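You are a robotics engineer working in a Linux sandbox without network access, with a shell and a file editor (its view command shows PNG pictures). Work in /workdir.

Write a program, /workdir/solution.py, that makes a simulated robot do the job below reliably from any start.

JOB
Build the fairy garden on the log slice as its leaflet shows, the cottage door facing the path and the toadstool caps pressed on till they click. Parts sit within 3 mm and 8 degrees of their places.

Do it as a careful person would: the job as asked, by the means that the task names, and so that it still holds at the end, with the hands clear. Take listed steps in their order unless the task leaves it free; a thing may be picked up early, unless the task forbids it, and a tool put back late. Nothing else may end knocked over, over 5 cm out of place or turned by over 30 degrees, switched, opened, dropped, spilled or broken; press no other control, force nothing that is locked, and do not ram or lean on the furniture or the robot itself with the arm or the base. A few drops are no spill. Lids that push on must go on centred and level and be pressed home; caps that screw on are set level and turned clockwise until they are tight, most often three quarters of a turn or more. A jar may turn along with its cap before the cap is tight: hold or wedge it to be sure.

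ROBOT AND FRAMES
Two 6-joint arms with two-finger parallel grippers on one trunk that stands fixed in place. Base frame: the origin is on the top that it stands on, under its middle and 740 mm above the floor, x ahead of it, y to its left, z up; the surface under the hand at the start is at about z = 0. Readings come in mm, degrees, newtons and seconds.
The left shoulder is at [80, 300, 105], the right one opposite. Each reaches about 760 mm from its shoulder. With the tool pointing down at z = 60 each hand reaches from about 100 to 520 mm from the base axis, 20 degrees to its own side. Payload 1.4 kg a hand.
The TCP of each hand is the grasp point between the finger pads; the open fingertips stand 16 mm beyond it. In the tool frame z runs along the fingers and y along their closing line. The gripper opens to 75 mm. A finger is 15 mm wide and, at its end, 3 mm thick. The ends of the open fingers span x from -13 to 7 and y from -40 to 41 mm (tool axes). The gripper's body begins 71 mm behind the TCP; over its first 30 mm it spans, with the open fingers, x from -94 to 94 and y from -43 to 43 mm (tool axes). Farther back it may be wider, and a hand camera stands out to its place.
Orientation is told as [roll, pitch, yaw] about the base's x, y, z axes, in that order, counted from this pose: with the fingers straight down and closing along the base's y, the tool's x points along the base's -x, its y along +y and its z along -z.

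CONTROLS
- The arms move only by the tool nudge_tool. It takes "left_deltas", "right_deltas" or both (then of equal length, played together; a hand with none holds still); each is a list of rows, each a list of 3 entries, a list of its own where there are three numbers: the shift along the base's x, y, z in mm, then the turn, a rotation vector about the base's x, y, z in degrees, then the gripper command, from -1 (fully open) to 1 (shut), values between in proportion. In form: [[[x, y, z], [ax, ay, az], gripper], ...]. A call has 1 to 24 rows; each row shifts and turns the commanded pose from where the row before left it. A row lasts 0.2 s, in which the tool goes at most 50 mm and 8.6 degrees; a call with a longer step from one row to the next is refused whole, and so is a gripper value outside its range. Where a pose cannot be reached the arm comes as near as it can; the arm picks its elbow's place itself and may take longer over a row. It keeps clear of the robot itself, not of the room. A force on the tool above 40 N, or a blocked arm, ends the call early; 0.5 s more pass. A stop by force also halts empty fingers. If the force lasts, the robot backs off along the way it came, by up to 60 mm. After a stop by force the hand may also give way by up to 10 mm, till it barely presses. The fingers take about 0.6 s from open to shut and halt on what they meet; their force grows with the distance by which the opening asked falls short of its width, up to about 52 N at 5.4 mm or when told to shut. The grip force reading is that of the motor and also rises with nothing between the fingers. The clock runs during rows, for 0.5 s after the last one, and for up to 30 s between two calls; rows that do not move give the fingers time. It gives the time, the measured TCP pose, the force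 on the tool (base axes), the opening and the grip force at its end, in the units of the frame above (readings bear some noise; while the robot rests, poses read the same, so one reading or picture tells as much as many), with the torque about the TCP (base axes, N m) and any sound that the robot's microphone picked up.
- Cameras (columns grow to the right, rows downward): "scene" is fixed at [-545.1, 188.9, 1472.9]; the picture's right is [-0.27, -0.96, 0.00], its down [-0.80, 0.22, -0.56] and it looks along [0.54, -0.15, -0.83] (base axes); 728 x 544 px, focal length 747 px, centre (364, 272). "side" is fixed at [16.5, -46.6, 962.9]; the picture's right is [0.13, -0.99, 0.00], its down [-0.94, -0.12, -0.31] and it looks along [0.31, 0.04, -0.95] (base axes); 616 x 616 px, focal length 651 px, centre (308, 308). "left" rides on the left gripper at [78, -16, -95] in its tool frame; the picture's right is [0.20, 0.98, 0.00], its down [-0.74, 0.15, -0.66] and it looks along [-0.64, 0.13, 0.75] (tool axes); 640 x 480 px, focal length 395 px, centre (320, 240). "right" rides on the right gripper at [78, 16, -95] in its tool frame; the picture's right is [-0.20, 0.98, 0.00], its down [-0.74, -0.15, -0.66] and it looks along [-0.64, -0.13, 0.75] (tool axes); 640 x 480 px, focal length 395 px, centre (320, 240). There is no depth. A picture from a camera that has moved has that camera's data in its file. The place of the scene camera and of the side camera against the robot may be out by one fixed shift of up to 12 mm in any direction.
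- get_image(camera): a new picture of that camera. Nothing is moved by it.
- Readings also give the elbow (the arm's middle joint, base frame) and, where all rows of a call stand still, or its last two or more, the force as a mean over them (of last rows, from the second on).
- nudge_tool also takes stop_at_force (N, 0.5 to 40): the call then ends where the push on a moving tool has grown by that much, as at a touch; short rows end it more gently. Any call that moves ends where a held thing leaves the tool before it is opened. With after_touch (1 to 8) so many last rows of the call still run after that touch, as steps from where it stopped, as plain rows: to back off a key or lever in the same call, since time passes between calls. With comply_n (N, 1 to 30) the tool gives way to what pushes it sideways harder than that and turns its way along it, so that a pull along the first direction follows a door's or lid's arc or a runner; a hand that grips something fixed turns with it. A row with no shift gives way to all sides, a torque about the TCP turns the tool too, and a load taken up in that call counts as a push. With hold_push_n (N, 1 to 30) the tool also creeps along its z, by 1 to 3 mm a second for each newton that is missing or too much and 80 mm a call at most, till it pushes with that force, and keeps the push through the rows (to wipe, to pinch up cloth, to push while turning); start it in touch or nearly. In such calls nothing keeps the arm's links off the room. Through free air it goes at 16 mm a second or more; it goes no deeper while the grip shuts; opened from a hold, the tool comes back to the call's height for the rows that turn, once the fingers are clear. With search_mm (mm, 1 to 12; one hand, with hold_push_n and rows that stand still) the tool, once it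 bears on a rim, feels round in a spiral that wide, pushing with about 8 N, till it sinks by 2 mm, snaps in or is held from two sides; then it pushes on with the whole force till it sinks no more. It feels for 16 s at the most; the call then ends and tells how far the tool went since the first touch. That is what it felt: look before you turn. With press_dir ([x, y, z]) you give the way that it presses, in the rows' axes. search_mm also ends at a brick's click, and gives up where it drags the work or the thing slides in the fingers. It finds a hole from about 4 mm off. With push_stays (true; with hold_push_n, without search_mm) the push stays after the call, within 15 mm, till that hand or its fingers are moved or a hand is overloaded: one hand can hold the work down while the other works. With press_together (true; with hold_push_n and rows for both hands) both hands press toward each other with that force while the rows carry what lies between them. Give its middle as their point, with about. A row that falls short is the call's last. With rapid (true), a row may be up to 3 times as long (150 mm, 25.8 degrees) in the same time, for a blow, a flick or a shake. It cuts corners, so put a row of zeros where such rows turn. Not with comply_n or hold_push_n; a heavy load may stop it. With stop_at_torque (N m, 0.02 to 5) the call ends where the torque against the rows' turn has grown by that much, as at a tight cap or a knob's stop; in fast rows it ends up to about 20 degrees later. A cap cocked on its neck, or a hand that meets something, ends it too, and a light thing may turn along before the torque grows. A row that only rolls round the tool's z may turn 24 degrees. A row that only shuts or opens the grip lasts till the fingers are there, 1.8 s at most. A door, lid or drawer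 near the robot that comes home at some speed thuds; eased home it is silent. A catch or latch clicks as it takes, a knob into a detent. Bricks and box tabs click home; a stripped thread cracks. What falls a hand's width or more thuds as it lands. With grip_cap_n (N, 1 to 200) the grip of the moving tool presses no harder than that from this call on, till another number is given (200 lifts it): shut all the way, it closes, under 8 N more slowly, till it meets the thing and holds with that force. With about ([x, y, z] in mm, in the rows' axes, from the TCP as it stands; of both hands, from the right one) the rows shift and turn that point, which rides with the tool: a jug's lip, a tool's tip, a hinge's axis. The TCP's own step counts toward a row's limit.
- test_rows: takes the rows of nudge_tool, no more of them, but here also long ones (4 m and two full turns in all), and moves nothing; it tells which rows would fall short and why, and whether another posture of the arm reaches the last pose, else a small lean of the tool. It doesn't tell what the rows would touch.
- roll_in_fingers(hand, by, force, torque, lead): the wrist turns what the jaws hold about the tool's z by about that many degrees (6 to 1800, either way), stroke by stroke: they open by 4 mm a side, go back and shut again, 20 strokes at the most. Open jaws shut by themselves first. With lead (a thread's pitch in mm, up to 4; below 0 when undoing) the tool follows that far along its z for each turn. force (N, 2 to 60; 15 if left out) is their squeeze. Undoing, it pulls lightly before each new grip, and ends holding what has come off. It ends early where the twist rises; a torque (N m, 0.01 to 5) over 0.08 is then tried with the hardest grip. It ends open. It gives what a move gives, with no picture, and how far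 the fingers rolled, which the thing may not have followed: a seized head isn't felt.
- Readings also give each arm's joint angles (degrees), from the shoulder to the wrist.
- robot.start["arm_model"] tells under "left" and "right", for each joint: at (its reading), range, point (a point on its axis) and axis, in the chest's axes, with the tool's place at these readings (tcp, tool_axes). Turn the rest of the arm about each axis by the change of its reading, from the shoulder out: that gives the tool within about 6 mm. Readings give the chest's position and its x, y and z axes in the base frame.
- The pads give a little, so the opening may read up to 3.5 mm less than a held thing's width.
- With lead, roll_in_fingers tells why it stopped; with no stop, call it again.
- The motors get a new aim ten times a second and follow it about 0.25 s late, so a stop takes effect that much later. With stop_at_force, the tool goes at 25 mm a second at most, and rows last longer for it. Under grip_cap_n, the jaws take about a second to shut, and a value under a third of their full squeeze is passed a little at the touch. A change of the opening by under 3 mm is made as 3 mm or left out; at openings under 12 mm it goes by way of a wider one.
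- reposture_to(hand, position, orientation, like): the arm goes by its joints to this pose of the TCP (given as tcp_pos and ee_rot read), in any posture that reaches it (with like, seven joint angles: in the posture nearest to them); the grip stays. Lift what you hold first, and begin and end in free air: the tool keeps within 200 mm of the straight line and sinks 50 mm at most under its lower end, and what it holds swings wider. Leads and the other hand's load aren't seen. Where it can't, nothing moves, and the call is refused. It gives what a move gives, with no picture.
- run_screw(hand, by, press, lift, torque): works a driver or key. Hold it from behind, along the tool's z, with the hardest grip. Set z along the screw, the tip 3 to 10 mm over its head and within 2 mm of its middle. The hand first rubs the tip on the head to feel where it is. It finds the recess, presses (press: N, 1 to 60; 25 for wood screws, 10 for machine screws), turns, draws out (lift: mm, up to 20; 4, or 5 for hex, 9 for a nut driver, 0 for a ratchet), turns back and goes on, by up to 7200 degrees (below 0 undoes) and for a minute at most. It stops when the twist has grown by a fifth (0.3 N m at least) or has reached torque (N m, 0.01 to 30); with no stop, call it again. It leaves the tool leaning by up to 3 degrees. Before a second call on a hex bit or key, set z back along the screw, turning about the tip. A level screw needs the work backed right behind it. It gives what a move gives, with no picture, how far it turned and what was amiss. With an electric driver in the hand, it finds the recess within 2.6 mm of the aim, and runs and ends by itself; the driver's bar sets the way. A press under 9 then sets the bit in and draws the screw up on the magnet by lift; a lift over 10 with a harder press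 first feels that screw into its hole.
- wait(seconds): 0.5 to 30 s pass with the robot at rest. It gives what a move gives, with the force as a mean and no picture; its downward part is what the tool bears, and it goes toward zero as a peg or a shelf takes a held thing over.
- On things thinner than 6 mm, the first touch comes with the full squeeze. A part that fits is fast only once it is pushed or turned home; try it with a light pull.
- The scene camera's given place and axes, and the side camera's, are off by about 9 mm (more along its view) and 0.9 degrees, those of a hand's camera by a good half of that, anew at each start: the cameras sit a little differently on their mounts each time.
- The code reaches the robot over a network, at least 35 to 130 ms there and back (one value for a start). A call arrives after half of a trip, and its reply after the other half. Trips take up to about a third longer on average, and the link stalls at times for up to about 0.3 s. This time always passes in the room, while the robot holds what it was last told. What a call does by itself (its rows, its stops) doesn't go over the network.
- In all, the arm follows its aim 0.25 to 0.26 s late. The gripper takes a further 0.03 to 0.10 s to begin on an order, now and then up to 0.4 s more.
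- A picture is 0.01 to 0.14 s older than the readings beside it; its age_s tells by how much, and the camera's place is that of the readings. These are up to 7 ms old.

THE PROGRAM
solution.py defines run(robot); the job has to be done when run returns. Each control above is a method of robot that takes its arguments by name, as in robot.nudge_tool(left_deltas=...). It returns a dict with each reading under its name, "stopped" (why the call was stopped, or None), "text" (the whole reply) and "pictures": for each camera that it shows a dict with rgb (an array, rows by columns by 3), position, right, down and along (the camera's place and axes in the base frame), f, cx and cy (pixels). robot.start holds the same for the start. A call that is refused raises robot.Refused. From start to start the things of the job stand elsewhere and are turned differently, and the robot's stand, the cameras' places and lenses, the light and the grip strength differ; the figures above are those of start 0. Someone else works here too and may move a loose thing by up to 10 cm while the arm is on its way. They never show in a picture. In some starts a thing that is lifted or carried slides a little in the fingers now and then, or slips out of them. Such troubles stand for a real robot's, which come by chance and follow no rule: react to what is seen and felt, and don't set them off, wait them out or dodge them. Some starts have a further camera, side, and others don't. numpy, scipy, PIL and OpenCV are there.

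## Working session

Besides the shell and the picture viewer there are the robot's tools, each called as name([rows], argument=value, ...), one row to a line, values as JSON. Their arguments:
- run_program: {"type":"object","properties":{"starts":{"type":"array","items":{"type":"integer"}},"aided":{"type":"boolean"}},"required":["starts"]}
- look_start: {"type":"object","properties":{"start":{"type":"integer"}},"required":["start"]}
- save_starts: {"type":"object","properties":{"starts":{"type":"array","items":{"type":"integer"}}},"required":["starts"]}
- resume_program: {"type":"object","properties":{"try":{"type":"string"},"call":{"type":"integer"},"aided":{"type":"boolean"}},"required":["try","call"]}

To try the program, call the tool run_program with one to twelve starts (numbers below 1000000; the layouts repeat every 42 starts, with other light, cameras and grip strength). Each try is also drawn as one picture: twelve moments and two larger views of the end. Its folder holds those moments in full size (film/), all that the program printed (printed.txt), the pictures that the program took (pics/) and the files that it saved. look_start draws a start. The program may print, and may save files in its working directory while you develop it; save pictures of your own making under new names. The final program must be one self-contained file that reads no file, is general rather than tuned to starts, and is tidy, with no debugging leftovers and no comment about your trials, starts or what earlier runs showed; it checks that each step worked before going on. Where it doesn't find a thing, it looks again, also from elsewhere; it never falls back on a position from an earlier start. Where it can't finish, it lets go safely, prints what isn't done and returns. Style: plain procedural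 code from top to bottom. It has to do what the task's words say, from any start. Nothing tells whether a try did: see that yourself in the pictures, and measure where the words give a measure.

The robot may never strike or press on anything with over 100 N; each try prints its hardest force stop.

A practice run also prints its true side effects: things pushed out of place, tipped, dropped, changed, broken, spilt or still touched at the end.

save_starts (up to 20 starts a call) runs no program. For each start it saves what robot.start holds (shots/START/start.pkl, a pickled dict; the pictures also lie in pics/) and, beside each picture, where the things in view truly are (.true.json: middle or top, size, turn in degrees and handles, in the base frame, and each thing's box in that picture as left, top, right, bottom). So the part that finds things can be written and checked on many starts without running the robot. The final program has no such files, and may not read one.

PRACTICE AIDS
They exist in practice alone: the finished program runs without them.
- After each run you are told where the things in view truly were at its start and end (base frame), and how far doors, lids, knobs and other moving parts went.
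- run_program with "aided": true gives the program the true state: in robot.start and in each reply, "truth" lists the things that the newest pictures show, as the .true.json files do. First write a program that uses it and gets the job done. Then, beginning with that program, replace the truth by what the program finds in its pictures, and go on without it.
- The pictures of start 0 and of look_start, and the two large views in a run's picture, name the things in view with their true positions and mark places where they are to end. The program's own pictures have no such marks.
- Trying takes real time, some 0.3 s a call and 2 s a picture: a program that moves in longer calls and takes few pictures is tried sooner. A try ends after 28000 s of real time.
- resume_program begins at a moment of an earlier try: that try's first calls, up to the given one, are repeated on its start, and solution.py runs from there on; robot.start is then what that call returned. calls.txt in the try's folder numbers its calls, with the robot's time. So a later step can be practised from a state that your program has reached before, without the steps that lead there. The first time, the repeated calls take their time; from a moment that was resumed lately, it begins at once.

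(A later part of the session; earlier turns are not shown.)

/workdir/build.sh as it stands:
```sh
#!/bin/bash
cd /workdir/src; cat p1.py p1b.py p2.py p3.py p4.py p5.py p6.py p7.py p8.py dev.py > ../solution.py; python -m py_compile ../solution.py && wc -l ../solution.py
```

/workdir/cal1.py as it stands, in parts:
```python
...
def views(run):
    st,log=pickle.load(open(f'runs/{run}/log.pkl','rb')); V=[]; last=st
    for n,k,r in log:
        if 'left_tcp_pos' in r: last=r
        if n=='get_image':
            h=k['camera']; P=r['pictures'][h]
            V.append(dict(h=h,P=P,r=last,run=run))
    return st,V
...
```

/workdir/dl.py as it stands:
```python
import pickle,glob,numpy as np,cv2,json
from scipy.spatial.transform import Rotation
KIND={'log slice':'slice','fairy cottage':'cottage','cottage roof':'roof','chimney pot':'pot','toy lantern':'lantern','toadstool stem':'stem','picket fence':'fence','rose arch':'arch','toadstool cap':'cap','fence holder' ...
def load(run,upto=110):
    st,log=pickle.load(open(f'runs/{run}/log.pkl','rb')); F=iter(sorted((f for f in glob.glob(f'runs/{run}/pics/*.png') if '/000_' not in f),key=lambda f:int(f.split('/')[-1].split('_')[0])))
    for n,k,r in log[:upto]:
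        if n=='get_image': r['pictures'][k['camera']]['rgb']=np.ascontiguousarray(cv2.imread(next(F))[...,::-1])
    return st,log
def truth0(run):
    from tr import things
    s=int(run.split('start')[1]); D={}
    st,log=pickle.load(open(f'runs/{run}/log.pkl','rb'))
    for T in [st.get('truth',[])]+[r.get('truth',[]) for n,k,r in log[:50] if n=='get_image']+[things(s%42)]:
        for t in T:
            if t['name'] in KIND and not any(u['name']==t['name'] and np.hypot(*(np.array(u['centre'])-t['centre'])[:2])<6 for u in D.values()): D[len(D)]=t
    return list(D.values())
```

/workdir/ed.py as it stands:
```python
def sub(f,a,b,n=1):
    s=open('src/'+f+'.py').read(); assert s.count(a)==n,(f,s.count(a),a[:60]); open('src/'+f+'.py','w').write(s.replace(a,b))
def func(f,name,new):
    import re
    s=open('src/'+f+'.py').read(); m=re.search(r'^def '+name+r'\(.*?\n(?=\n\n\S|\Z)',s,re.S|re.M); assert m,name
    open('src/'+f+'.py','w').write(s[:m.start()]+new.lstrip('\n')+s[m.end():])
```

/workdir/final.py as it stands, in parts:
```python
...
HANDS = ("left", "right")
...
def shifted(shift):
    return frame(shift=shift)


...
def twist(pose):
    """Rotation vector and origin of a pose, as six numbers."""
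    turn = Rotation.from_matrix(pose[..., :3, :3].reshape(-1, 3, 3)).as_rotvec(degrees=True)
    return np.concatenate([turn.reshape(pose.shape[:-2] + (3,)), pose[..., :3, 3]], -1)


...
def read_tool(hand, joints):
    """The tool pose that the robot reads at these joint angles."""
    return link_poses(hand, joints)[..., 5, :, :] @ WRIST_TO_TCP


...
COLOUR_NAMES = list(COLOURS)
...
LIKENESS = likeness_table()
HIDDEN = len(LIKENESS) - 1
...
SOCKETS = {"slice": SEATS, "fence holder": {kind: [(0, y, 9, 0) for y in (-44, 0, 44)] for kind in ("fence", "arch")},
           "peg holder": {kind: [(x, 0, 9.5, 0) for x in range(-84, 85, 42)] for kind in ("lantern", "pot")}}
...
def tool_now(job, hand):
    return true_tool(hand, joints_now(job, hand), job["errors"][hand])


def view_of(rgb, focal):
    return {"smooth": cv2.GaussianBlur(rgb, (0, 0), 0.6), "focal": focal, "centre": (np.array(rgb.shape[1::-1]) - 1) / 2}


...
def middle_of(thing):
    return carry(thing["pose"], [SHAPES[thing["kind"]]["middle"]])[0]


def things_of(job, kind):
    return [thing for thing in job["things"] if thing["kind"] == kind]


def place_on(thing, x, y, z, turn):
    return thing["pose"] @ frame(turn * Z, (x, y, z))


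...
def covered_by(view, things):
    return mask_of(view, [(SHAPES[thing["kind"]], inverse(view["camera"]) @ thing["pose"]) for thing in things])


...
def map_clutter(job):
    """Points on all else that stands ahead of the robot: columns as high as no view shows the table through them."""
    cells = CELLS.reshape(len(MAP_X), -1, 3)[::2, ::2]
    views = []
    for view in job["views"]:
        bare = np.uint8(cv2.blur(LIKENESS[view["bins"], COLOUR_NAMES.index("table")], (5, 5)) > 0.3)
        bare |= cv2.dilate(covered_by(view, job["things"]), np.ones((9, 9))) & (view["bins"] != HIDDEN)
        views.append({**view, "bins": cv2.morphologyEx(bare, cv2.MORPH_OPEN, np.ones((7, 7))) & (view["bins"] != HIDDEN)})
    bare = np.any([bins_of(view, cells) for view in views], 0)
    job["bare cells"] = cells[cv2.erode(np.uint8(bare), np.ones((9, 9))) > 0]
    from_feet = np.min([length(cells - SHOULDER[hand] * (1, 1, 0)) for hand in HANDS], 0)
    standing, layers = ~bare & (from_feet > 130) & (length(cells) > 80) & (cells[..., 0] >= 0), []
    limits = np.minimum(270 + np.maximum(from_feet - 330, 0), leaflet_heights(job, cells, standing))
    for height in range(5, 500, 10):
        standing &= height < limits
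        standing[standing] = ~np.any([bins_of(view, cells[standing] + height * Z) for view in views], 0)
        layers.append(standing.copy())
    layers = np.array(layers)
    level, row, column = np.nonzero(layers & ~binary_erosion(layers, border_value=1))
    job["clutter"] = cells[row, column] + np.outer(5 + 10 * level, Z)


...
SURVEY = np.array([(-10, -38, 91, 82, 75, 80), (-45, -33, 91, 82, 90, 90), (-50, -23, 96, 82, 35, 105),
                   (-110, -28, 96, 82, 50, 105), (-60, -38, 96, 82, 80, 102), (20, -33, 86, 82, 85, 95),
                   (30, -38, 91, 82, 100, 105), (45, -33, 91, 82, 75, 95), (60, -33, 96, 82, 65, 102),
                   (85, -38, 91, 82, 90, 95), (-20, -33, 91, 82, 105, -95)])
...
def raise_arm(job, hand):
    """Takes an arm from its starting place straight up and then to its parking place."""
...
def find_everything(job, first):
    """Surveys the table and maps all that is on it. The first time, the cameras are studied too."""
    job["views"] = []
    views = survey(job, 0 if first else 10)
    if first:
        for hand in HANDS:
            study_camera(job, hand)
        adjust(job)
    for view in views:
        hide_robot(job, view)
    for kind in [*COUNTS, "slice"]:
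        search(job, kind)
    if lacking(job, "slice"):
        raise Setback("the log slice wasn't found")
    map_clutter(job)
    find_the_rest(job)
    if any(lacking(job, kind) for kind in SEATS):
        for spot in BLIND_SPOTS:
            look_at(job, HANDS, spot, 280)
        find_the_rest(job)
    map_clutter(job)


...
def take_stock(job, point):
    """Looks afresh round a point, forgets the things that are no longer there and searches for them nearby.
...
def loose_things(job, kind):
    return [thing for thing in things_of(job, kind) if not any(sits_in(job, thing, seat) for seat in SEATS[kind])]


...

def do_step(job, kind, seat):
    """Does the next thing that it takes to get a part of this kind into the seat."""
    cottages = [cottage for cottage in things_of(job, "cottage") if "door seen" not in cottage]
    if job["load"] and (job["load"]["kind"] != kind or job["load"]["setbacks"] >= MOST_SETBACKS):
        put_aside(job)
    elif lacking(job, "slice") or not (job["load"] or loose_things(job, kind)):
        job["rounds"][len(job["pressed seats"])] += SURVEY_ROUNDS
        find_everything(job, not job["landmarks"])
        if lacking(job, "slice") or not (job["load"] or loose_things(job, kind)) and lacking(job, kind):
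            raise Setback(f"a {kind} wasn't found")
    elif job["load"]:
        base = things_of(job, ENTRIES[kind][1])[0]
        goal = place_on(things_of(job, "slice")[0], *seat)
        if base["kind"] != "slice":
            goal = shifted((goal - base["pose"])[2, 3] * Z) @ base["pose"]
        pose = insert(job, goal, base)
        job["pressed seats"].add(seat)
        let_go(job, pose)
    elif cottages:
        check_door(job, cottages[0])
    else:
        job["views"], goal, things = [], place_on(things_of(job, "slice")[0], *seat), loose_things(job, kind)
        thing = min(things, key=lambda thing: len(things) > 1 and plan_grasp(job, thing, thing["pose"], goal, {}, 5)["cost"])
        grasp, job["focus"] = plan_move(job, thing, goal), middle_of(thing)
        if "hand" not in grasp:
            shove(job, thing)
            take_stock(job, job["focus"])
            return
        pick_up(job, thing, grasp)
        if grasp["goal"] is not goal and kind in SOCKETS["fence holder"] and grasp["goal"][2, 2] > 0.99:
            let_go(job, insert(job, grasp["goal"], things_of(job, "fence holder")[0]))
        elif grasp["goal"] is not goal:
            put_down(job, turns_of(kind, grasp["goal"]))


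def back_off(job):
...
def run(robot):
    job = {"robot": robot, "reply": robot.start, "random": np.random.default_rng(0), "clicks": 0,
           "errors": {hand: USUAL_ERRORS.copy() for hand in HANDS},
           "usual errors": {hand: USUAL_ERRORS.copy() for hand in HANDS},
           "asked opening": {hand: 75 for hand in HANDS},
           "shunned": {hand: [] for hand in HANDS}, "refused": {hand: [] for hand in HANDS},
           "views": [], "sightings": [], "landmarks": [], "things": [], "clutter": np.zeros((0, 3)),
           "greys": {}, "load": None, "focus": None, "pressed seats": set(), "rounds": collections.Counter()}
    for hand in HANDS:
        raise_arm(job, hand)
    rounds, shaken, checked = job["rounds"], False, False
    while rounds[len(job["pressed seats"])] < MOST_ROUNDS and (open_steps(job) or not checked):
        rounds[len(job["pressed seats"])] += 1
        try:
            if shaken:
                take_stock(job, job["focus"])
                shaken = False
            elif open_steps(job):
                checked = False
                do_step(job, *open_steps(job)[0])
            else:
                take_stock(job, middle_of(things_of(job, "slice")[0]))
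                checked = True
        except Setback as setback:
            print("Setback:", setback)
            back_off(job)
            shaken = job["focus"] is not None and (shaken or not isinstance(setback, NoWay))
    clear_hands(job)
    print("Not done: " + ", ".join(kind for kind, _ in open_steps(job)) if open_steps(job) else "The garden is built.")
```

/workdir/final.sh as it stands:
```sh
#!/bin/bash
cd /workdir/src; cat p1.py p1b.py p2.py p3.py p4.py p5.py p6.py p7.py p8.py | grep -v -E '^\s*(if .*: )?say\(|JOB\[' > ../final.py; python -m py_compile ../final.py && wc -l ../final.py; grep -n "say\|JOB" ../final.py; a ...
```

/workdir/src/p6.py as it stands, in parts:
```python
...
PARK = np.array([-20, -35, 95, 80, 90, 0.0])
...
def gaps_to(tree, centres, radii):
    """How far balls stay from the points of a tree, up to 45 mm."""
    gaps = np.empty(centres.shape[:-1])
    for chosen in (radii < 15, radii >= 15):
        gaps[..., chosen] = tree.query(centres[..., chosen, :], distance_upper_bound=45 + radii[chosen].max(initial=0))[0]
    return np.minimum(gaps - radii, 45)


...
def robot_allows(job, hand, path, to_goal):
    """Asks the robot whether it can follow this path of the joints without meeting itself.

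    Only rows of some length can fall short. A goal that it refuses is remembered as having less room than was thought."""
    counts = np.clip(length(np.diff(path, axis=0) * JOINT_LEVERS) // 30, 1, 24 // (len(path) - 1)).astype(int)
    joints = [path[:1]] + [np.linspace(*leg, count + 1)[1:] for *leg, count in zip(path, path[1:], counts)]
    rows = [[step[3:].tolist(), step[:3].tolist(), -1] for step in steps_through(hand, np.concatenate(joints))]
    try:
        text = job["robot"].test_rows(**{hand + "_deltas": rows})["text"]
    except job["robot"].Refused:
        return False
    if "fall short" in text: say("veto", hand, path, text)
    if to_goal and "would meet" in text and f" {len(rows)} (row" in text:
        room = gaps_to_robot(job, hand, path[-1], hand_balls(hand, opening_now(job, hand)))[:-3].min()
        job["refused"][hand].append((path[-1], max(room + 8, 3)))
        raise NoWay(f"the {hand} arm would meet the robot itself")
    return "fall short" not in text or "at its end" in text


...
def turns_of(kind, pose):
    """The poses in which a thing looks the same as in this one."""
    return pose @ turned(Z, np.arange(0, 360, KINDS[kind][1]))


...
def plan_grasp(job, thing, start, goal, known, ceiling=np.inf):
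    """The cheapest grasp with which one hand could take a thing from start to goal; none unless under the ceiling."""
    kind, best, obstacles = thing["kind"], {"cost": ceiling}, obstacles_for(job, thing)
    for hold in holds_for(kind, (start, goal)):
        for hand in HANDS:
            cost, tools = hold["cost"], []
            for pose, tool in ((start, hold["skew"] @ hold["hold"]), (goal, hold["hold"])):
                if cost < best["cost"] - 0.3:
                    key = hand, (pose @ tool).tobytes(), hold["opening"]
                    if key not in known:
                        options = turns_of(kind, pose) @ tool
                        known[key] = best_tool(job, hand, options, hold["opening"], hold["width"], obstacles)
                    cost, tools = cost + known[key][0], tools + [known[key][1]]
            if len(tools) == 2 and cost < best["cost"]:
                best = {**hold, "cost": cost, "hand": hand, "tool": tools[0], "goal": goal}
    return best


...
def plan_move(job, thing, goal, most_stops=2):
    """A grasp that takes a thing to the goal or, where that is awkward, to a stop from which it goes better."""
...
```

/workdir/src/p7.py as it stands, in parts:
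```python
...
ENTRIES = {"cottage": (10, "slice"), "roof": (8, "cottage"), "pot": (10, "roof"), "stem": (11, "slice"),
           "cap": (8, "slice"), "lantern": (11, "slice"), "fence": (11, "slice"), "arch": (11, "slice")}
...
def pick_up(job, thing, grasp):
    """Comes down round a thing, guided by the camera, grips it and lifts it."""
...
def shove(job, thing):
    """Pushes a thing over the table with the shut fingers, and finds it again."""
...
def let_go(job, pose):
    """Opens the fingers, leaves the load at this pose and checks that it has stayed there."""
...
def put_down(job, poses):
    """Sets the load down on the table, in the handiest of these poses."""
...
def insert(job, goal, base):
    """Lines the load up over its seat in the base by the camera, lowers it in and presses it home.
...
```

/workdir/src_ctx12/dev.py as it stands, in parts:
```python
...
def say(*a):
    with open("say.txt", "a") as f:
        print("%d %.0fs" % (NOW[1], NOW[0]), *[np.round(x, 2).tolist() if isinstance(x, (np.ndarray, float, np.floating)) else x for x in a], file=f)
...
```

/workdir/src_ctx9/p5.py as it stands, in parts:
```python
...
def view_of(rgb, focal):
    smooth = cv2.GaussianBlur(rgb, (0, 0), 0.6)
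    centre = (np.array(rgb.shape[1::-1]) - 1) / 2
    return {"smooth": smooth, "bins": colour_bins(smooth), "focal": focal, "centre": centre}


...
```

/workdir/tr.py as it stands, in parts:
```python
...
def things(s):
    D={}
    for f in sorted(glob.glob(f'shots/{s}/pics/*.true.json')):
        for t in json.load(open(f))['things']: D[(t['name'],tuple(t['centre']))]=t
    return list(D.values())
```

```bash
cd /workdir && cat src/p2.py src/p3.py
```

```text
# ---------------------------------------------------------------- shapes

def block(colour, xs, ys, zs):
    return colour, grid(xs, ys, zs)


def lathe(colour, *profile, at=(0, 0), sides=24):
    """A turned piece from its (radius, height) profile."""
    angles = np.linspace(0, 2 * np.pi, sides, endpoint=False)
    return colour, np.array([(at[0] + r * np.cos(a), at[1] + r * np.sin(a), z) for r, z in profile for a in angles])


def prism(colour, outline, ys):
    """A piece with this (x, z) outline, drawn out along y."""
    return colour, np.array([(x, y, z) for x, z in outline for y in ys], float)


def placed(piece, pose):
    return piece[0], carry(pose, piece[1])


def solid(pieces):
    """Faces, edges and extent of a shape that is made of coloured convex pieces."""
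    hulls = [ConvexHull(corners) for _, corners in pieces]
    ends, sides = [], []
    for hull in (hull for hull, (colour, _) in zip(hulls, pieces) if colour not in RAGGED):
        for index, (triangle, neighbours) in enumerate(zip(hull.simplices, hull.neighbors)):
            for corner, neighbour in enumerate(neighbours):
                normals = hull.equations[[index, neighbour], :3]
                if neighbour > index and normals[0] @ normals[1] < 0.9999:
                    ends.append(hull.points[np.delete(triangle, corner)])
                    sides.append(normals)
    faces = [np.unique(hull.equations.round(6), axis=0) for hull in hulls]
    most = max(map(len, faces))
    corners = np.concatenate([hull.points for hull in hulls])
    middles = np.array([(hull.min_bound + hull.max_bound) / 2 for hull in hulls])
    middle = (corners.min(0) + corners.max(0)) / 2
    return {"faces": np.array([np.pad(planes, ((0, most - len(planes)), (0, 0)), "edge") for planes in faces]),
            "colours": np.array([COLOUR_NAMES.index(colour) for colour, _ in pieces]),
            "middles": middles, "radii": np.array([length(h.points - m).max() for h, m in zip(hulls, middles)]),
            "pieces": [hull.points[hull.vertices] for hull in hulls], "corners": corners, "middle": middle,
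            "radius": length(corners - middle).max(), "ends": np.array(ends), "sides": np.array(sides)}


def with_skin(shape, step):
    """Adds points on the shape's surface, about a step apart."""
    low, high = shape["corners"].min(0), shape["corners"].max(0)
    skin = []
    for axis, sign in grid(range(3), (1, -1)).astype(int):
        spans = [np.linspace(a + 0.3, b - 0.3, int((b - a) / step) + 2) for a, b in zip(low, high)]
        spans[axis] = [(low if sign > 0 else high)[axis]]
        eye = shape["middle"] - 5000 * sign * np.eye(3)[axis]
        rays = unit(grid(*spans) - eye)
        depth, owner, _, normal = cast([(shape, shifted(-eye))], rays)
        skin.append((eye + rays * depth[:, None])[(owner == 0) & (abs(normal[:, axis]) > 0.5)])
    return {**shape, "skin": np.concatenate(skin)}


def cast(scene, rays):
    """What rays from the origin meet first among the (shape, pose) pairs: depth, index, colour and normal."""
    depth, owner = np.full(len(rays), 1e4), np.full(len(rays), -1)
    colour, normal = np.full(len(rays), -1), np.zeros((len(rays), 3))
    directions = unit(rays)
    for index, (shape, pose) in enumerate(scene):
        middles = carry(pose, shape["middles"])
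        along = np.maximum(directions @ middles.T, 0)
        ray, piece = np.nonzero((middles ** 2).sum(1) - along ** 2 < shape["radii"] ** 2)
        if not len(ray):
            continue
        normals = shape["faces"][..., :3] @ pose[:3, :3].T
        inside = normals @ pose[:3, 3] - shape["faces"][..., 3] - 0.04
        slope = (normals[piece] @ rays[ray, :, None])[..., 0]
        crossing = inside[piece] / np.where(slope == 0, -1e-9, slope)
        entries = np.where(slope <= 0, crossing, -1e9)
        entry = entries.max(1)
        hits = np.nonzero((entry < np.where(slope <= 0, 1e9, crossing).min(1)) & (entry > 0) & (entry < depth[ray]))[0]
        hits = hits[np.argsort(-entry[hits])]
        ray, piece = ray[hits], piece[hits]
        depth[ray], owner[ray], colour[ray] = entry[hits], index, shape["colours"][piece]
        normal[ray] = normals[piece, entries[hits].argmax(1)]
    return depth, owner, colour, normal


def half_round(radius, height, count):
    return [(radius * np.cos(a), height + radius * np.sin(a)) for a in np.linspace(0, np.pi, count)]


def pegs(colour):
    return [lathe(colour, (1.7, 0), (2.9, 1.5), (2.9, 11), at=(x, 0), sides=12) for x in (-22, 22)]


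def hole(at, radius, top):
    return lathe("dark", (radius, top - 1), (radius, top), at=at, sides=16)


def stone(number):
    corners = lathe("stone", (1, 37.5), (1, 38.8), sides=7)[1] * (10.7, 8.4, 1)
    return placed(("stone", corners), frame(23.5 * number * Z, (3 * (-1) ** number, 12 - 24 * number, 0)))


def finger_pieces(opening, depth):
    tip = [(6.9, 0.1, 15.9), (-5.3, 0.1, 15.9), (5.7, 3.1, 14.2), (-5, 2.5, 14.2)]
    waist = [(6, 0.1, -11.4), (5.8, 7.5, -11.4), (-30.1, 0.9, -11.4), (-29, 3, -11.4)]
    root = waist + np.array([(0, 0, -1), (0, 0.413, -1), (-0.92, 0.066, -1), (-0.92, 0.09, -1)]) * (depth - 11.4)
    return [("grey", (np.array(corners) + opening / 2 * Y) * (1, side, 1))
            for corners in (tip + waist, [*waist, *root]) for side in (1, -1)]


# Where the parts go, in the frame of the slice: x, y, height of the part's foot, and turn.
SEATS = {"cottage": [(0, 52, 28, 0)], "roof": [(0, 52, 80, 0)], "pot": [(0, 52, 108, 0)],
         "stem": [(-70, 60, 27, 0), (-84, 6, 27, 0), (76, 52, 27, 0)],
         "cap": [(-70, 60, 66, 0), (-84, 6, 66, 0), (76, 52, 66, 0)],
         "lantern": [(56, -6, 27, 0)], "fence": [(-66, -59, 27, -28), (66, -59, 27, 28)], "arch": [(0, -88, 27, 0)]}
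ARCH_RIMS = list(zip(half_round(18, 55, 7), half_round(26, 55, 7)))

PIECES = {
    "slice": [lathe("bark", (121, 0), (121, 36.2), sides=32), lathe("rings", (112, 34), (112, 36.8), sides=32)]
    + [hole(seat[:2], 5.2, 37) for seat in SEATS["stem"]] + [hole(SEATS["lantern"][0][:2], 4.2, 37)]
    + [hole(carry(frame(turn * Z, (x, y, 0)), [peg * X])[0, :2], 3.3, 37)
       for x, y, _, turn in SEATS["fence"] + SEATS["arch"] for peg in (-22, 22)]
    + [stone(number) for number in range(4)]
    + [lathe("leaf", (r, 36), (r, 38 + 0.6 * r), (r / 2, 38 + r), at=(x, y), sides=8)
       for x, y, r in ((-40, 96, 11), (41, 96, 12), (96, 6, 13), (-35, -17, 15))],
    "cottage": [block("cream", (-25, 25), (-22, 22), (0, 60)), block("shade", (-20, 20), (-16.5, 16.5), (59, 60.1)),
                prism("blue", [(-8.3, 11), (8.3, 11)] + half_round(8.3, 34, 7), (-22.3, -21))]
    + [block("yellow", xs, ys, (32.3, 46.2)) for side in (1, -1)
       for xs, ys in (((11.2 * side, 21.6 * side), (-22.3, -21)), ((24 * side, 25.3 * side), (-5.2, 5.2)))],
    "roof": [block("wood", (-18.5, 18.5), (-15.7, 15.7), (0, 8)), hole((0, 0), 4.2, 38.4),
             prism("brown", [(side * x, z) for side in (1, -1) for x, z in ((33.4, 8), (33.4, 12.7), (9, 38.3))],
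                   (-27.3, 27.3))],
    "pot": [lathe("orange", (2.7, 0), (3.7, 1), (3.7, 10)), lathe("orange", (7.4, 10), (7, 30.2)),
            lathe("orange", (8.5, 30.2), (8.5, 34)), lathe("black", (5.35, 33), (5.35, 34.1))],
    "stem": [lathe("white", (3.5, 0), (4.85, 1.3), (4.85, 11)), lathe("white", (8.5, 11), (7.2, 39)),
             lathe("white", (4, 39), (4, 45.7), (2.7, 47))],
    "cap": [lathe("red", (16.1, 0), (16.1, 8.1), (14.7, 11.5), (12.3, 14.5), (8.5, 17), (4, 18.4), (1, 19), sides=32)],
    "lantern": [lathe("black", (2.8, 0), (3.8, 1), (3.8, 11)), lathe("black", (7, 11), (2.8, 20.6)),
                lathe("black", (2.8, 20.6), (2.8, 57.6), sides=16), lathe("black", (6.9, 57.6), (6.9, 60.4)),
                lathe("yellow", (6.9, 60.4), (6.8, 71.5)), lathe("black", (7.9, 71.5), (7.9, 73.4), (1.8, 79.5))],
    "fence": pegs("white") + [block("white", (-22, 22), (-1.8, 1.8), (z - 2.5, z + 2.5)) for z in (18, 32)]
    + [prism("white", [(x - 4, 11.5), (x + 4, 11.5), (x + 4, 42.4), (x, 46.5), (x - 4, 42.4)], (-3.4, 3.4))
       for x in range(-22, 23, 11)],
    "arch": pegs("green") + [block("green", (18 * side, 26 * side), (-5, 5), (11, 55)) for side in (1, -1)]
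    + [prism("green", first + second, (-5, 5)) for first, second in zip(ARCH_RIMS, ARCH_RIMS[1:])],
    "fence holder": [block("wood", (-45, 45), (-62, 62), (0, 20))],
    "peg holder": [block("wood", (-105, 105), (-25, 25), (0, 20))],
}
SKIN_STEPS = {"slice": 5, "fence holder": 5, "peg holder": 5, "cottage": 3.5, "roof": 3.5}
SHAPES = {kind: with_skin(solid(pieces), SKIN_STEPS.get(kind, 2.5)) for kind, pieces in PIECES.items()}

# For each kind: its main colour, the turn about its own axis that leaves it the same, and the ways it can rest.
UPRIGHT, ON_FACE, UPSIDE_DOWN = (0, 0, 0), (90, 0, 0), (180, 0, 0)
KINDS = {
    "slice": ("rings", 360, [UPRIGHT]),
    "fence holder": ("wood", 180, [UPRIGHT]), "peg holder": ("wood", 180, [UPRIGHT]),
    "cottage": ("cream", 360, [UPRIGHT, ON_FACE, (-90, 0, 0), (0, 90, 0), (0, -90, 0), UPSIDE_DOWN]),
    "roof": ("brown", 180, [UPRIGHT, ON_FACE, (0, 28, 0), (0, 134, 0), UPSIDE_DOWN]),
    "pot": ("orange", 15, [UPRIGHT, (87, 0, 0), UPSIDE_DOWN]), "stem": ("white", 15, [UPRIGHT, (93, 0, 0)]),
    "cap": ("red", 15, [UPRIGHT, UPSIDE_DOWN]), "lantern": ("yellow", 15, [(89, 0, 0)]),
    "fence": ("white", 180, [ON_FACE]), "arch": ("green", 180, [ON_FACE]),
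}
# How many there are of each kind, in the order in which they are looked for.
COUNTS = {"slice": 1, "fence holder": 1, "peg holder": 1, "cottage": 1, "roof": 1, "fence": 2, "arch": 1, "stem": 3,
          "cap": 3, "lantern": 1, "pot": 1}
# The things that others stand on or in: the heights of their tops, and their holes.
TOPS = {"slice": 38, "fence holder": 20, "peg holder": 20}
SOCKETS = {"slice": SEATS, "fence holder": {kind: [(0, y, 9, 0) for y in (-44, 0, 44)] for kind in ("fence", "arch")},
           "peg holder": {kind: [(x, 0, 9.5, 0) for x in range(-84, 85, 42)] for kind in ("lantern", "pot")}}


# ---------------------------------------------------------------- fitting a shape to a picture

def project(view, points):
    """Pixels of points that are given in the camera's frame."""
    return points[..., :2] / np.maximum(points[..., 2:], 1) * view["focal"] + view["centre"]


def rays_through(view, pixels):
    return np.concatenate([(pixels - view["centre"]) / view["focal"], np.ones(pixels.shape[:-1] + (1,))], -1)


def bins_at(view, pixels):
    """The colour bins at these pixels. The picture's border counts as hidden, and so does all beyond it."""
    columns, rows = np.moveaxis(np.clip(pixels + 0.5, 0, 2 * view["centre"]).astype(int), -1, 0)
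    return view["bins"][rows, columns]


def mask_of(view, scene):
    """Where the (shape, pose) pairs show in a view. Poses are in the camera's frame."""
    mask = np.zeros(view["smooth"].shape[:2], np.uint8)
    for points in (carry(pose, corners) for shape, pose in scene for corners in shape["pieces"]):
        if points[:, 2].min() > 10:
            cv2.fillConvexPoly(mask, cv2.convexHull(project(view, points).round().astype(np.int32)), 1)
    return mask


def match_colours(view, shape, pose, others, reach):
    """Slides the shape across the picture, by up to reach mm, to where the colours bear it out best.

    Poses are in the camera's frame. Gives the score (1 at best, 0 for nothing there), the share of the shape that
    is in sight, and the pose."""
    corners = np.clip(project(view, carry(pose, shape["corners"])), -150, 2 * view["centre"] + 150)
    step = max(1, np.sqrt(np.ptp(corners, axis=0).prod()) / np.clip(shape["radius"] / 3, 18, 40))
    spans = [np.arange(values.min() - 2 * step, values.max() + 3 * step, step) for values in corners.T]
    pixels = grid(*spans)
    rays = rays_through(view, pixels)
    depth, owner, colour, _ = cast([(shape, pose)], rays)
    other_depth, _, other_colour, _ = cast(others, rays)
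    counts = np.bincount(colour[owner == 0], minlength=1)
    inside = (owner == 0) & (depth < other_depth) & ((other_colour != STONE) | (colour != WHITE))
    around = cv2.dilate(np.uint8(inside).reshape(len(spans[0]), -1), np.ones((5, 5))).ravel() > 0
    around &= (owner < 0) & (other_colour != counts.argmax())
    if inside.sum() < 5:
        return 0, 0, pose
    weights = np.append(counts[colour[inside]] ** -0.5 / np.sqrt(counts).sum(),
                        np.full(around.sum(), -inside.sum() / counts.sum() / (around.sum() + 1))) / 2
    colours = np.append(colour[inside], np.full(around.sum(), counts.argmax()))
    pixels = np.concatenate([pixels[inside], pixels[around]])
    scale = carry(pose, [shape["middle"]])[0, 2] / view["focal"]
    slide, span = np.zeros(2), reach / scale
    while True:
        slides = slide + grid(range(-4, 5), range(-4, 5)) * span / 4
        bins = bins_at(view, pixels + slides[:, None])
        scores = LIKENESS[bins, colours] @ weights
        best = np.argmax(scores - 0.04 * (length(slides) * scale / reach) ** 2)
        slide, span = slides[best], span / 2
        if span < max(2.4, step):
            return scores[best], (bins[best] != HIDDEN) @ abs(weights), shifted((*slide * scale, 0)) @ pose


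def colours_agree(view, shape, pose, others):
    """How well the colours bear out the part of a shape that is in sight, and that part's share."""
    score, share, _ = match_colours(view, shape, pose, others, 0.01)
    return score / (share + 0.02), share


def visible_edges(view, shape, pose, others):
    """Points on the edges that the shape shows: in the camera's frame, as pixels, the ways across, the colours."""
    facing = (shape["sides"] @ (inverse(pose)[:3, 3] - shape["ends"][:, 0])[..., None])[..., 0] > 0
    sharp = (shape["sides"][:, 0] * shape["sides"][:, 1]).sum(1) < 0.8
    ends = carry(pose, shape["ends"][(facing.sum(1) == 1) | (facing.all(1) & sharp)])
    places = project(view, ends) / view["centre"] - 1
    ends = ends[(places.min(1) < 1).all(1) & (places.max(1) > -1).all(1) & (ends[..., 2].min(1) > 15)]
    runs = np.diff(project(view, ends), axis=1)[:, 0]
    reached = np.append(0, np.cumsum(np.minimum(length(runs), 600)))
    stations = np.arange(1, reached[-1], max(2, reached[-1] / 700))
    on = np.searchsorted(reached, stations) - 1
    points = ends[on, 0] + ((stations - reached[on]) / np.diff(reached)[on])[:, None] * (ends[on, 1] - ends[on, 0])
    pixels, across = project(view, points), unit(runs[on]) @ np.array([[0, 1], [-1, 0]])
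    rays = rays_through(view, pixels + np.array([0, -1.2, 1.2])[:, None, None] * across)
    depth, owner, colour, normal = (found.reshape((3, len(points)) + found.shape[1:])
                                    for found in cast([(shape, pose)] + others, rays.reshape(-1, 3)))
    hidden = (depth[0] < points[:, 2] - 0.5) | ((owner[1:] > 0) & (depth[1:] < points[:, 2] - 3)).any(0)
    hidden |= (bins_at(view, pixels + np.array([-3, 3])[:, None, None] * across) == HIDDEN).any(0)
    marked = (colour[1] != colour[2]) | (abs(depth[1] - depth[2]) > 6) | ((normal[1] * normal[2]).sum(1) < 0.7)
    keep = ~hidden & marked & (owner[1:] == 0).any(0)
    return points[keep], pixels[keep], across[keep], colour[1:, keep]


def find_edges(view, pixels, across, colours, radius):
    """How many pixels across each expected edge lies in the picture, and how clear it is there, from 0 to 1."""
    offsets = np.arange(-round(radius) - 2, round(radius) + 2.1, 0.5)
    places = pixels[:, None] + across[:, None] * offsets[:, None]
    levels = cv2.remap(view["smooth"], np.float32(places), None, cv2.INTER_LINEAR, None, cv2.BORDER_REPLICATE) * 1.0
    change = length(levels[:, 4:] - levels[:, :-4])
    contrast = (change / (levels[:, 4:] + levels[:, :-4] + 40).mean(-1))[:, 1:-1]
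    bins = bins_at(view, places)
    agreement = (bins[:, :-6] != HIDDEN) * (bins[:, 6:] != HIDDEN) * 1.0
    for side, colour in zip((bins[:, :-6], bins[:, 6:]), colours[..., None]):
        agreement *= np.where(colour < 0, 1, 0.7 + 0.3 * LIKENESS[side, colour])
    peaks = (change[:, 1:-1] >= change[:, 2:]) & (change[:, 1:-1] >= change[:, :-2])
    scores = peaks * np.minimum(contrast, 0.5) * agreement * np.exp(-0.85 * (offsets[3:-3] / radius) ** 2)
    row, best = np.arange(len(pixels)), scores.argmax(1)
    before, at, after = (change[row, best + shift] for shift in range(3))
    fine = 0.25 * np.clip((before - after) / (before - 2 * at + after - 1e-9), -1, 1)
    return offsets[best + 3] + fine, (scores[row, best] > 0) * np.minimum(contrast[row, best] / 0.15, 1) ** 2


def fit_edges(view, shape, pose, others, pivot, covariance, start, reach):
    """Fits the shape to the picture's edges, searching from start on and up to reach pixels across.

    The shape is expected at pose, give or take a turn and a shift with this covariance in the pivot's frame."""
    change = twist(inverse(pivot) @ start @ inverse(pose) @ pivot)
    stiffness = np.linalg.inv(covariance)
    fit = {"pose": start, "edges": 0, "count": 0}
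    for radius in np.geomspace(reach, 1.8, 5):
        points, pixels, across, colours = visible_edges(view, shape, fit["pose"], others)
        if len(points) < 8:
            return {**fit, "edges": 0}
        offsets, clearness = find_edges(view, pixels, across, colours, radius)
        slopes = np.c_[across, -(across * points[:, :2]).sum(1) / points[:, 2]] * view["focal"] / points[:, 2:]
        levers = carry(inverse(pivot), points) - change[3:]
        jacobian = np.c_[np.radians(np.cross(levers, slopes @ pivot[:3, :3])), slopes @ pivot[:3, :3]]
        step = np.zeros(6)
        for _ in range(3):
            weighted = jacobian.T * clearness / (1 + (3 * (offsets - jacobian @ step) / radius) ** 2)
            step = np.linalg.solve(weighted @ jacobian + stiffness, weighted @ offsets - stiffness @ change)
        change, offsets = change + step, offsets - jacobian @ step
        fit = {"pose": pivot @ frame(change[:3], change[3:]) @ inverse(pivot) @ pose, "count": len(points),
               "pivot": pivot @ shifted(change[3:]), "information": weighted @ jacobian, "pull": weighted @ offsets,
               "edges": np.mean(np.sqrt(clearness) / (1 + (offsets / 0.9) ** 4)), "change": change}
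    return fit
```

```bash
cd /workdir && for f in runs/0{18,19,2[0-9],3[0-9]}_start*/say.txt; do grep -H "SETBACK.*slipped" $f | cut -c6-100; done; ls -d runs/0{18,19,2[0-9],3[0-9]}_start* 2>/dev/null | wc -l; python - <<'EOF'
import glob,re
for f in sorted(glob.glob('runs/0*_start*/say.txt')):
    L=open(f).read().split('\n')
    for i,l in enumerate(L):
        if 'SETBACK' in l and 'slipped' in l and ('cap' in l or 'roof' in l):
            k='cap' if 'cap' in l else 'roof'
            print(f[5:-8],l[:60],'|',L[i-1][:60]); 
            for m in L[i+1:i+60]:
                if ' choose' in m or 'confirm '+k in m or ' plan ' in m: print('      ',m[:150])
                if ' plan ' in m: break
EOF
```

```text
018_start16/say.txt:513 701s SETBACK the roof slipped out of the fingers
019_start25/say.txt:139 241s SETBACK the roof slipped out of the fingers
019_start36/say.txt:138 226s SETBACK the roof slipped out of the fingers
019_start37/say.txt:538 746s SETBACK the lantern slipped out of the fingers
019_start37/say.txt:695 949s SETBACK the arch slipped out of the fingers
021_start38/say.txt:135 239s SETBACK the roof slipped out of the fingers
026_start420012/say.txt:241 338s SETBACK the stem slipped out of the fingers
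026_start840002/say.txt:532 572s SETBACK the cap slipped out of the fingers
026_start840013/say.txt:98 172s SETBACK the cottage slipped out of the fingers
027_start840003/say.txt:348 482s SETBACK the stem slipped out of the fingers
027_start840019/say.txt:324 448s SETBACK the stem slipped out of the fingers
029_start840039/say.txt:348 453s SETBACK the stem slipped out of the fingers
030_start210001/say.txt:471 565s SETBACK the cap slipped out of the fingers
109
017_start1 1202 1118s SETBACK the cap slipped out of the fingers | 1198 1110s travel left [[30.0, 19.0, 81.0, 74.0, 74.0, -65.0
       1224 1155s choose [0.21, 0.22] [[-180.0, -0.0, -0.0], [0.0, 0.0, 0.0]]
       1224 1155s confirm cap [474.16, -224.75, 9.5] 0.25 [0.31]
       1224 1155s plan [552.67, 175.91, 9.5] left 2.15 32 -9.0 [0.0, 0.0, 0.0] True
018_start16 513 701s SETBACK the roof slipped out of the fingers | 512 698s gripped roof 54.6 53.3 [-0.43, -0.39, 0.09, 0.7, -0
       528 724s choose [0.55, 0.32, 0.2, 0.21] [[0.0, 0.0, 60.0], [29.0, 17.0, -117.0], [0.0, 0.0, 165.0], [7.0, 27.0, -29.0]]
       528 724s confirm roof [311.73, -455.25, 19.2] 0.52 [0.53, 0.54, 0.56]
       528 724s plan [311.73, -455.25, 19.2] right 1.16 54.6 18.0 [0.0, 0.0, 0.0] True
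019_start25 139 241s SETBACK the roof slipped out of the fingers | 138 236s travel right [[36.0, -19.0, 114.0, 78.0, 79.0, -54.
       157 272s choose [0.27, 0.32, 0.22, 0.15] [[0.0, 0.0, 15.0], [44.0, 0.0, -175.0], [0.0, 0.0, 90.0], [22.0, 22.0, -88.0]]
       157 272s confirm roof [300.58, -361.26, 25.64] 0.33 [0.37, 0.35]
       157 272s plan [300.58, -361.26, 25.64] right 2.08 54.6 34.0 [0.0, 0.0, 0.0] True
019_start36 138 226s SETBACK the roof slipped out of the fingers | 137 225s gripped roof 66.8 64.6 [0.2, 0.33, -0.19, -0.62, 0.
       153 254s choose [0.49, 0.21, 0.21, 0.28] [[0.0, 0.0, 75.0], [0.0, 0.0, 0.0], [0.0, 0.0, 150.0], [26.0, 20.0, -103.0]]
       153 254s confirm roof [183.06, -519.48, 19.2] 0.43 [0.44, 0.39, 0.54]
       153 254s plan [183.06, -519.48, 19.2] right 1.85 54.6 21.0 [0.0, 0.0, 0.0] True
021_start38 135 239s SETBACK the roof slipped out of the fingers | 134 236s travel right [[50.0, 35.0, 53.0, 78.0, 107.0, 47.0]
       151 264s choose [0.48, 0.26, 0.26, 0.2] [[0.0, 0.0, 15.0], [40.0, 5.0, -160.0], [0.0, 0.0, 105.0], [18.0, 24.0, -73.0]]
       151 264s confirm roof [232.48, -285.92, 19.2] 0.43 [0.38, 0.43, 0.54]
       151 264s plan [232.48, -285.92, 19.2] right 2.19 66.8 24.0 [0.0, 0.0, 0.0] True
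026_start840002 532 572s SETBACK the cap slipped out of the fingers | 530 571s line up [-0.4, -0.18, -0.83] 0.54
       560 615s choose [0.08, 0.0, 0.01, -0.02, 0.01] [[0.0, 0.0, 0.0], [63.0, -83.0, -78.0], [78.0, 60.0, 57.0], [30.0, -114.0, -108.0], [91.0, 24.0, 23.0]]
       560 615s choose [0.14, 0.16, 0.15, 0.17, 0.15] [[54.0, 93.0, 89.0], [84.0, -48.0, -46.0], [0.0, 0.0, 0.0], [63.0, -83.0, -78.0], [78.0, 60.0, 57.0]]
       560 615s choose [0.13, 0.13, 0.08, 0.07] [[0.0, -131.0, -124.0], [93.0, 0.0, 0.0], [88.0, 36.0, 34.0], [43.0, -104.0, -99.0]]
       560 615s choose [0.16, 0.14, 0.08, 0.13, 0.08] [[0.0, -131.0, -124.0], [93.0, 0.0, 0.0], [88.0, 36.0, 34.0], [0.0, 0.0, 0.0], [43.0, -104.0, -99.0]]
       560 615s choose [0.14, 0.12, 0.08, 0.07, 0.1] [[93.0, 0.0, 0.0], [16.0, 123.0, 116.0], [88.0, -36.0, -34.0], [54.0, 93.0, 89.0], [0.0, 0.0, 0.0]]
       560 615s choose [0.12, 0.11, 0.1, 0.03, 0.03] [[0.0, 0.0, 0.0], [63.0, -83.0, -78.0], [78.0, 60.0, 57.0], [92.0, 12.0, 12.0], [16.0, -123.0, -116.0]]
       566 622s choose [0.15, 0.14, 0.15, 0.18, 0.15] [[54.0, 93.0, 89.0], [84.0, -48.0, -46.0], [0.0, 0.0, 0.0], [63.0, -83.0, -78.0], [78.0, 60.0, 57.0]]
       566 622s choose [0.13, 0.14, 0.12, 0.08, 0.07] [[0.0, -131.0, -124.0], [93.0, 0.0, 0.0], [0.0, 0.0, 0.0], [43.0, 104.0, 99.0], [71.0, -71.0, -68.0]]
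       566 622s choose [0.13, 0.11, 0.1, 0.07] [[0.0, -131.0, -124.0], [92.0, 12.0, 12.0], [0.0, 0.0, 0.0], [84.0, 48.0, 46.0]]
       566 622s choose [0.17, 0.14, 0.13, 0.08, 0.07] [[16.0, -123.0, -116.0], [92.0, 12.0, 12.0], [0.0, 0.0, 0.0], [84.0, 48.0, 46.0], [54.0, -93.0, -89.0]]
       566 622s choose [0.13, 0.11, 0.12, 0.07, 0.07] [[93.0, 0.0, 0.0], [0.0, -131.0, -124.0], [0.0, 0.0, 0.0], [43.0, 104.0, 99.0], [88.0, -36.0, -34.0]]
       572 630s choose [0.12, 0.15, 0.12, 0.06] [[0.0, -131.0, -124.0], [93.0, 0.0, 0.0], [0.0, 0.0, 0.0], [63.0, 83.0, 78.0]]
       572 630s choose [0.13, 0.16, 0.16, 0.18, 0.16] [[54.0, 93.0, 89.0], [84.0, -48.0, -46.0], [0.0, 0.0, 0.0], [63.0, -83.0, -78.0], [78.0, 60.0, 57.0]]
       572 630s choose [0.13, 0.11, 0.11, 0.05] [[0.0, -131.0, -124.0], [92.0, 12.0, 12.0], [0.0, 0.0, 0.0], [91.0, -24.0, -23.0]]
       572 630s choose [0.15, 0.13, 0.13, 0.09, 0.09] [[93.0, 0.0, 0.0], [16.0, 123.0, 116.0], [0.0, 0.0, 0.0], [54.0, 93.0, 89.0], [88.0, -36.0, -34.0]]
       572 630s choose [0.14, 0.14, 0.13, 0.08, 0.08] [[16.0, -123.0, -116.0], [93.0, 0.0, 0.0], [0.0, 0.0, 0.0], [88.0, 36.0, 34.0], [63.0, -83.0, -78.0]]
       576 635s choose [0.08, 0.01, 0.01, 0.01, -0.02] [[0.0, 0.0, 0.0], [78.0, 60.0, 57.0], [63.0, -83.0, -78.0], [91.0, 24.0, 23.0], [30.0, -114.0, -108.0]
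030_start210001 471 565s SETBACK the cap slipped out of the fingers | 469 561s travel left [[-31.0, 23.0, 86.0, 66.0, 99.0, 58.0],
       487 591s choose [0.46, 0.57] [[-180.0, -0.0, -0.0], [0.0, 0.0, 0.0]]
       487 591s confirm cap [412.4, 418.2, 9.5] 0.51 [0.52, 0.61, 0.49]
       487 591s plan [412.4, 418.2, 9.5] left 0.85 32 18.0 [0.0, 0.0, 0.0] True
```

```bash
cd /workdir && cat > e10.py <<'EOF'
from ed import *
sub('p5','''    return {"smooth": cv2.GaussianBlur(rgb, (0, 0), 0.6), "focal": focal, "centre": (np.array(rgb.shape[1::-1]) - 1) / 2}
''','''    centre = (np.array(rgb.shape[1::-1]) - 1) / 2
    return {"smooth": cv2.GaussianBlur(rgb, (0, 0), 0.6), "focal": focal, "centre": centre}
''')
sub('p5','''        bare = np.uint8(cv2.blur(LIKENESS[view["bins"], COLOUR_NAMES.index("table")], (5, 5)) > 0.3)
        bare |= cv2.dilate(covered_by(view, job["things"]), np.ones((9, 9))) & (view["bins"] != HIDDEN)
        views.append({**view, "bins": cv2.morphologyEx(bare, cv2.MORPH_OPEN, np.ones((7, 7))) & (view["bins"] != HIDDEN)})
''','''        shown = view["bins"] != HIDDEN
        bare = np.uint8(cv2.blur(LIKENESS[view["bins"], COLOUR_NAMES.index("table")], (5, 5)) > 0.3)
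        bare |= cv2.dilate(covered_by(view, job["things"]), np.ones((9, 9))) & shown
        views.append({**view, "bins": cv2.morphologyEx(bare, cv2.MORPH_OPEN, np.ones((7, 7))) & shown})
''')
sub('p6','''        gaps[..., chosen] = tree.query(centres[..., chosen, :], distance_upper_bound=45 + radii[chosen].max(initial=0))[0]
''','''        farthest = 45 + radii[chosen].max(initial=0)
        gaps[..., chosen] = tree.query(centres[..., chosen, :], distance_upper_bound=farthest)[0]
''')
sub('p6','''    Only rows of some length can fall short. A goal that it refuses is remembered as having less room than was thought."""
''','''    Only rows of some length can fall short. A goal that it refuses is remembered as having too little room."""
''')
sub('p8','''        job["views"], goal, things = [], place_on(things_of(job, "slice")[0], *seat), loose_things(job, kind)
        thing = min(things, key=lambda thing: len(things) > 1 and plan_grasp(job, thing, thing["pose"], goal, {}, 5)["cost"])
        grasp, job["focus"] = plan_move(job, thing, goal), middle_of(thing)
        if "hand" not in grasp:
            shove(job, thing)
            take_stock(job, job["focus"])
            return
        say("plan", middle_of(thing), grasp["hand"], grasp["cost"], grasp["width"], np.degrees(np.arcsin(-grasp["tool"][2, 0])), twist(grasp["skew"])[:3], grasp["goal"] is goal)
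        pick_up(job, thing, grasp)
        if grasp["goal"] is not goal and kind in SOCKETS["fence holder"] and grasp["goal"][2, 2] > 0.99:
            let_go(job, insert(job, grasp["goal"], things_of(job, "fence holder")[0]))
        elif grasp["goal"] is not goal:
            put_down(job, turns_of(kind, grasp["goal"]))
''','''        fetch_part(job, kind, seat)
''')
sub('p8','''        base = things_of(job, ENTRIES[kind][1])[0]
        goal = place_on(things_of(job, "slice")[0], *seat)
        if base["kind"] != "slice":
            goal = shifted((goal - base["pose"])[2, 3] * Z) @ base["pose"]
        pose = insert(job, goal, base)
        job["pressed seats"].add(seat)
        let_go(job, pose)
''','''        fit_part(job, kind, seat)
''')
sub('p8','''def do_step(job, kind, seat):
''','''def fetch_part(job, kind, seat):
    """Picks up the handiest part of a kind for the seat or, where that can't be done, moves it to a better place."""
    job["views"], goal, things = [], place_on(things_of(job, "slice")[0], *seat), loose_things(job, kind)
    if len(things) > 1:
        things.sort(key=lambda thing: plan_grasp(job, thing, thing["pose"], goal, {}, 5)["cost"])
    thing = things[0]
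    grasp, job["focus"] = plan_move(job, thing, goal), middle_of(thing)
    if "hand" not in grasp:
        shove(job, thing)
        take_stock(job, job["focus"])
        return
    say("plan", middle_of(thing), grasp["hand"], grasp["cost"], grasp["width"], np.degrees(np.arcsin(-grasp["tool"][2, 0])), twist(grasp["skew"])[:3], grasp["goal"] is goal)
    pick_up(job, thing, grasp)
    if grasp["goal"] is not goal and kind in SOCKETS["fence holder"] and grasp["goal"][2, 2] > 0.99:
        let_go(job, insert(job, grasp["goal"], things_of(job, "fence holder")[0]))
    elif grasp["goal"] is not goal:
        put_down(job, turns_of(kind, grasp["goal"]))


def fit_part(job, kind, seat):
    """Puts the part that is held into the seat."""
    base = things_of(job, ENTRIES[kind][1])[0]
    goal = place_on(things_of(job, "slice")[0], *seat)
    if base["kind"] != "slice":
        goal = shifted((goal - base["pose"])[2, 3] * Z) @ base["pose"]
    pose = insert(job, goal, base)
    job["pressed seats"].add(seat)
    let_go(job, pose)


def do_step(job, kind, seat):
''')
sub('p8','''    for hand in HANDS:
        raise_arm(job, hand)
    rounds,''','''    rounds,''')
sub('p8','''    """Surveys the table and maps all that is on it. The first time, the cameras are studied too."""
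    job["views"] = []
''','''    """Surveys the table and maps all that is on it. The first time, the cameras are studied too."""
    job["views"] = []
    for hand in HANDS:
        if first and tool_now(job, hand)[2, 3] < 240:
            raise_arm(job, hand)
''')
EOF
python e10.py; ./build.sh; ./final.sh; python - <<'EOF'
import off2; from off2 import *
print(read_tool('left',PARK)[:3,3], read_tool('left',SURVEY)[:,2,3])
import glob,pickle
Zs=[]
for d in glob.glob('runs/0[23]*_start*'):
    try: st,log=pickle.load(open(d+'/log.pkl','rb'))
    except Exception: continue
    Zs.append(st['left_tcp_pos']+st['right_tcp_pos'])
print(np.min(Zs,0),np.max(Zs,0))
EOF
```

```text
2019 ../solution.py
1938 ../final.py
1488:    """Finds the load's pose in a view by its edges. It may have slid or swung far, if the colours say so too."""
[221.29 358.7  283.2 ] [344.87 322.89 359.58 340.22 323.05 357.57 342.96 338.38 326.98 341.05 338.38]
[ 193.9  296.5  102.8  176.5 -627.2  103.7] [ 398.7  614.   127.   399.1 -219.7  293.7]
```

```bash
cd /workdir && python - <<'EOF'
import glob,pickle
S={}
for d in sorted(glob.glob('runs/0[23]*_start*')):
    try: st,log=pickle.load(open(d+'/log.pkl','rb'))
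    except Exception: continue
    if max(st['left_tcp_pos'][2],st['right_tcp_pos'][2])>135 or abs(st['left_tcp_pos'][1]-300)>20 or abs(st['right_tcp_pos'][1]+300)>20: print(d,st['time_s'],st['left_tcp_pos'],st['right_tcp_pos'])
EOF
```

```text
runs/021_start14 0.0 [223.2, 614.0, 111.8] [388.4, -219.8, 120.2]
runs/021_start37 0.0 [398.1, 296.8, 114.0] [231.5, -503.1, 120.2]
runs/022_start420003 0.0 [398.1, 297.4, 120.8] [176.6, -534.3, 123.8]
runs/022_start420008 0.0 [234.7, 501.0, 113.2] [398.2, -296.9, 120.3]
runs/026_start840001 0.0 [193.9, 526.5, 124.6] [307.3, -297.6, 179.3]
runs/026_start840002 0.0 [396.3, 296.9, 114.1] [187.7, -627.2, 120.3]
runs/027_start840003 0.0 [398.0, 297.2, 121.0] [176.5, -534.5, 123.5]
runs/027_start840008 0.0 [235.0, 500.7, 112.8] [398.2, -296.7, 120.3]
runs/027_start840014 0.0 [223.2, 614.0, 111.7] [388.3, -219.7, 120.5]
runs/027_start840017 0.0 [397.5, 297.2, 118.5] [299.8, -242.5, 125.5]
runs/028_start840031 0.0 [396.4, 296.9, 113.9] [180.2, -532.9, 120.8]
runs/029_start840037 0.0 [397.9, 297.2, 113.8] [231.4, -503.2, 120.5]
runs/030_start210001 0.0 [194.0, 526.3, 124.7] [307.2, -297.1, 293.7]
runs/030_start210002 0.0 [396.4, 296.8, 114.1] [187.6, -627.2, 120.5]
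```

```bash
cd /workdir && cat > e11.py <<'EOF'
from ed import *
sub('p8','''    for hand in HANDS:
        if first and tool_now(job, hand)[2, 3] < 240:
            raise_arm(job, hand)
''','')
sub('p8','''    rounds, shaken, checked = job["rounds"], False, False
''','''    rounds, to_raise, shaken, checked = job["rounds"], list(HANDS), False, False
''')
sub('p8','''            if shaken:
                take_stock''','''            if to_raise:
                raise_arm(job, to_raise.pop(0))
            elif shaken:
                take_stock''')
EOF
python e11.py; ./build.sh; ./final.sh
```

```text
2018 ../solution.py
1937 ../final.py
1488:    """Finds the load's pose in a view by its edges. It may have slid or swung far, if the colours say so too."""
```

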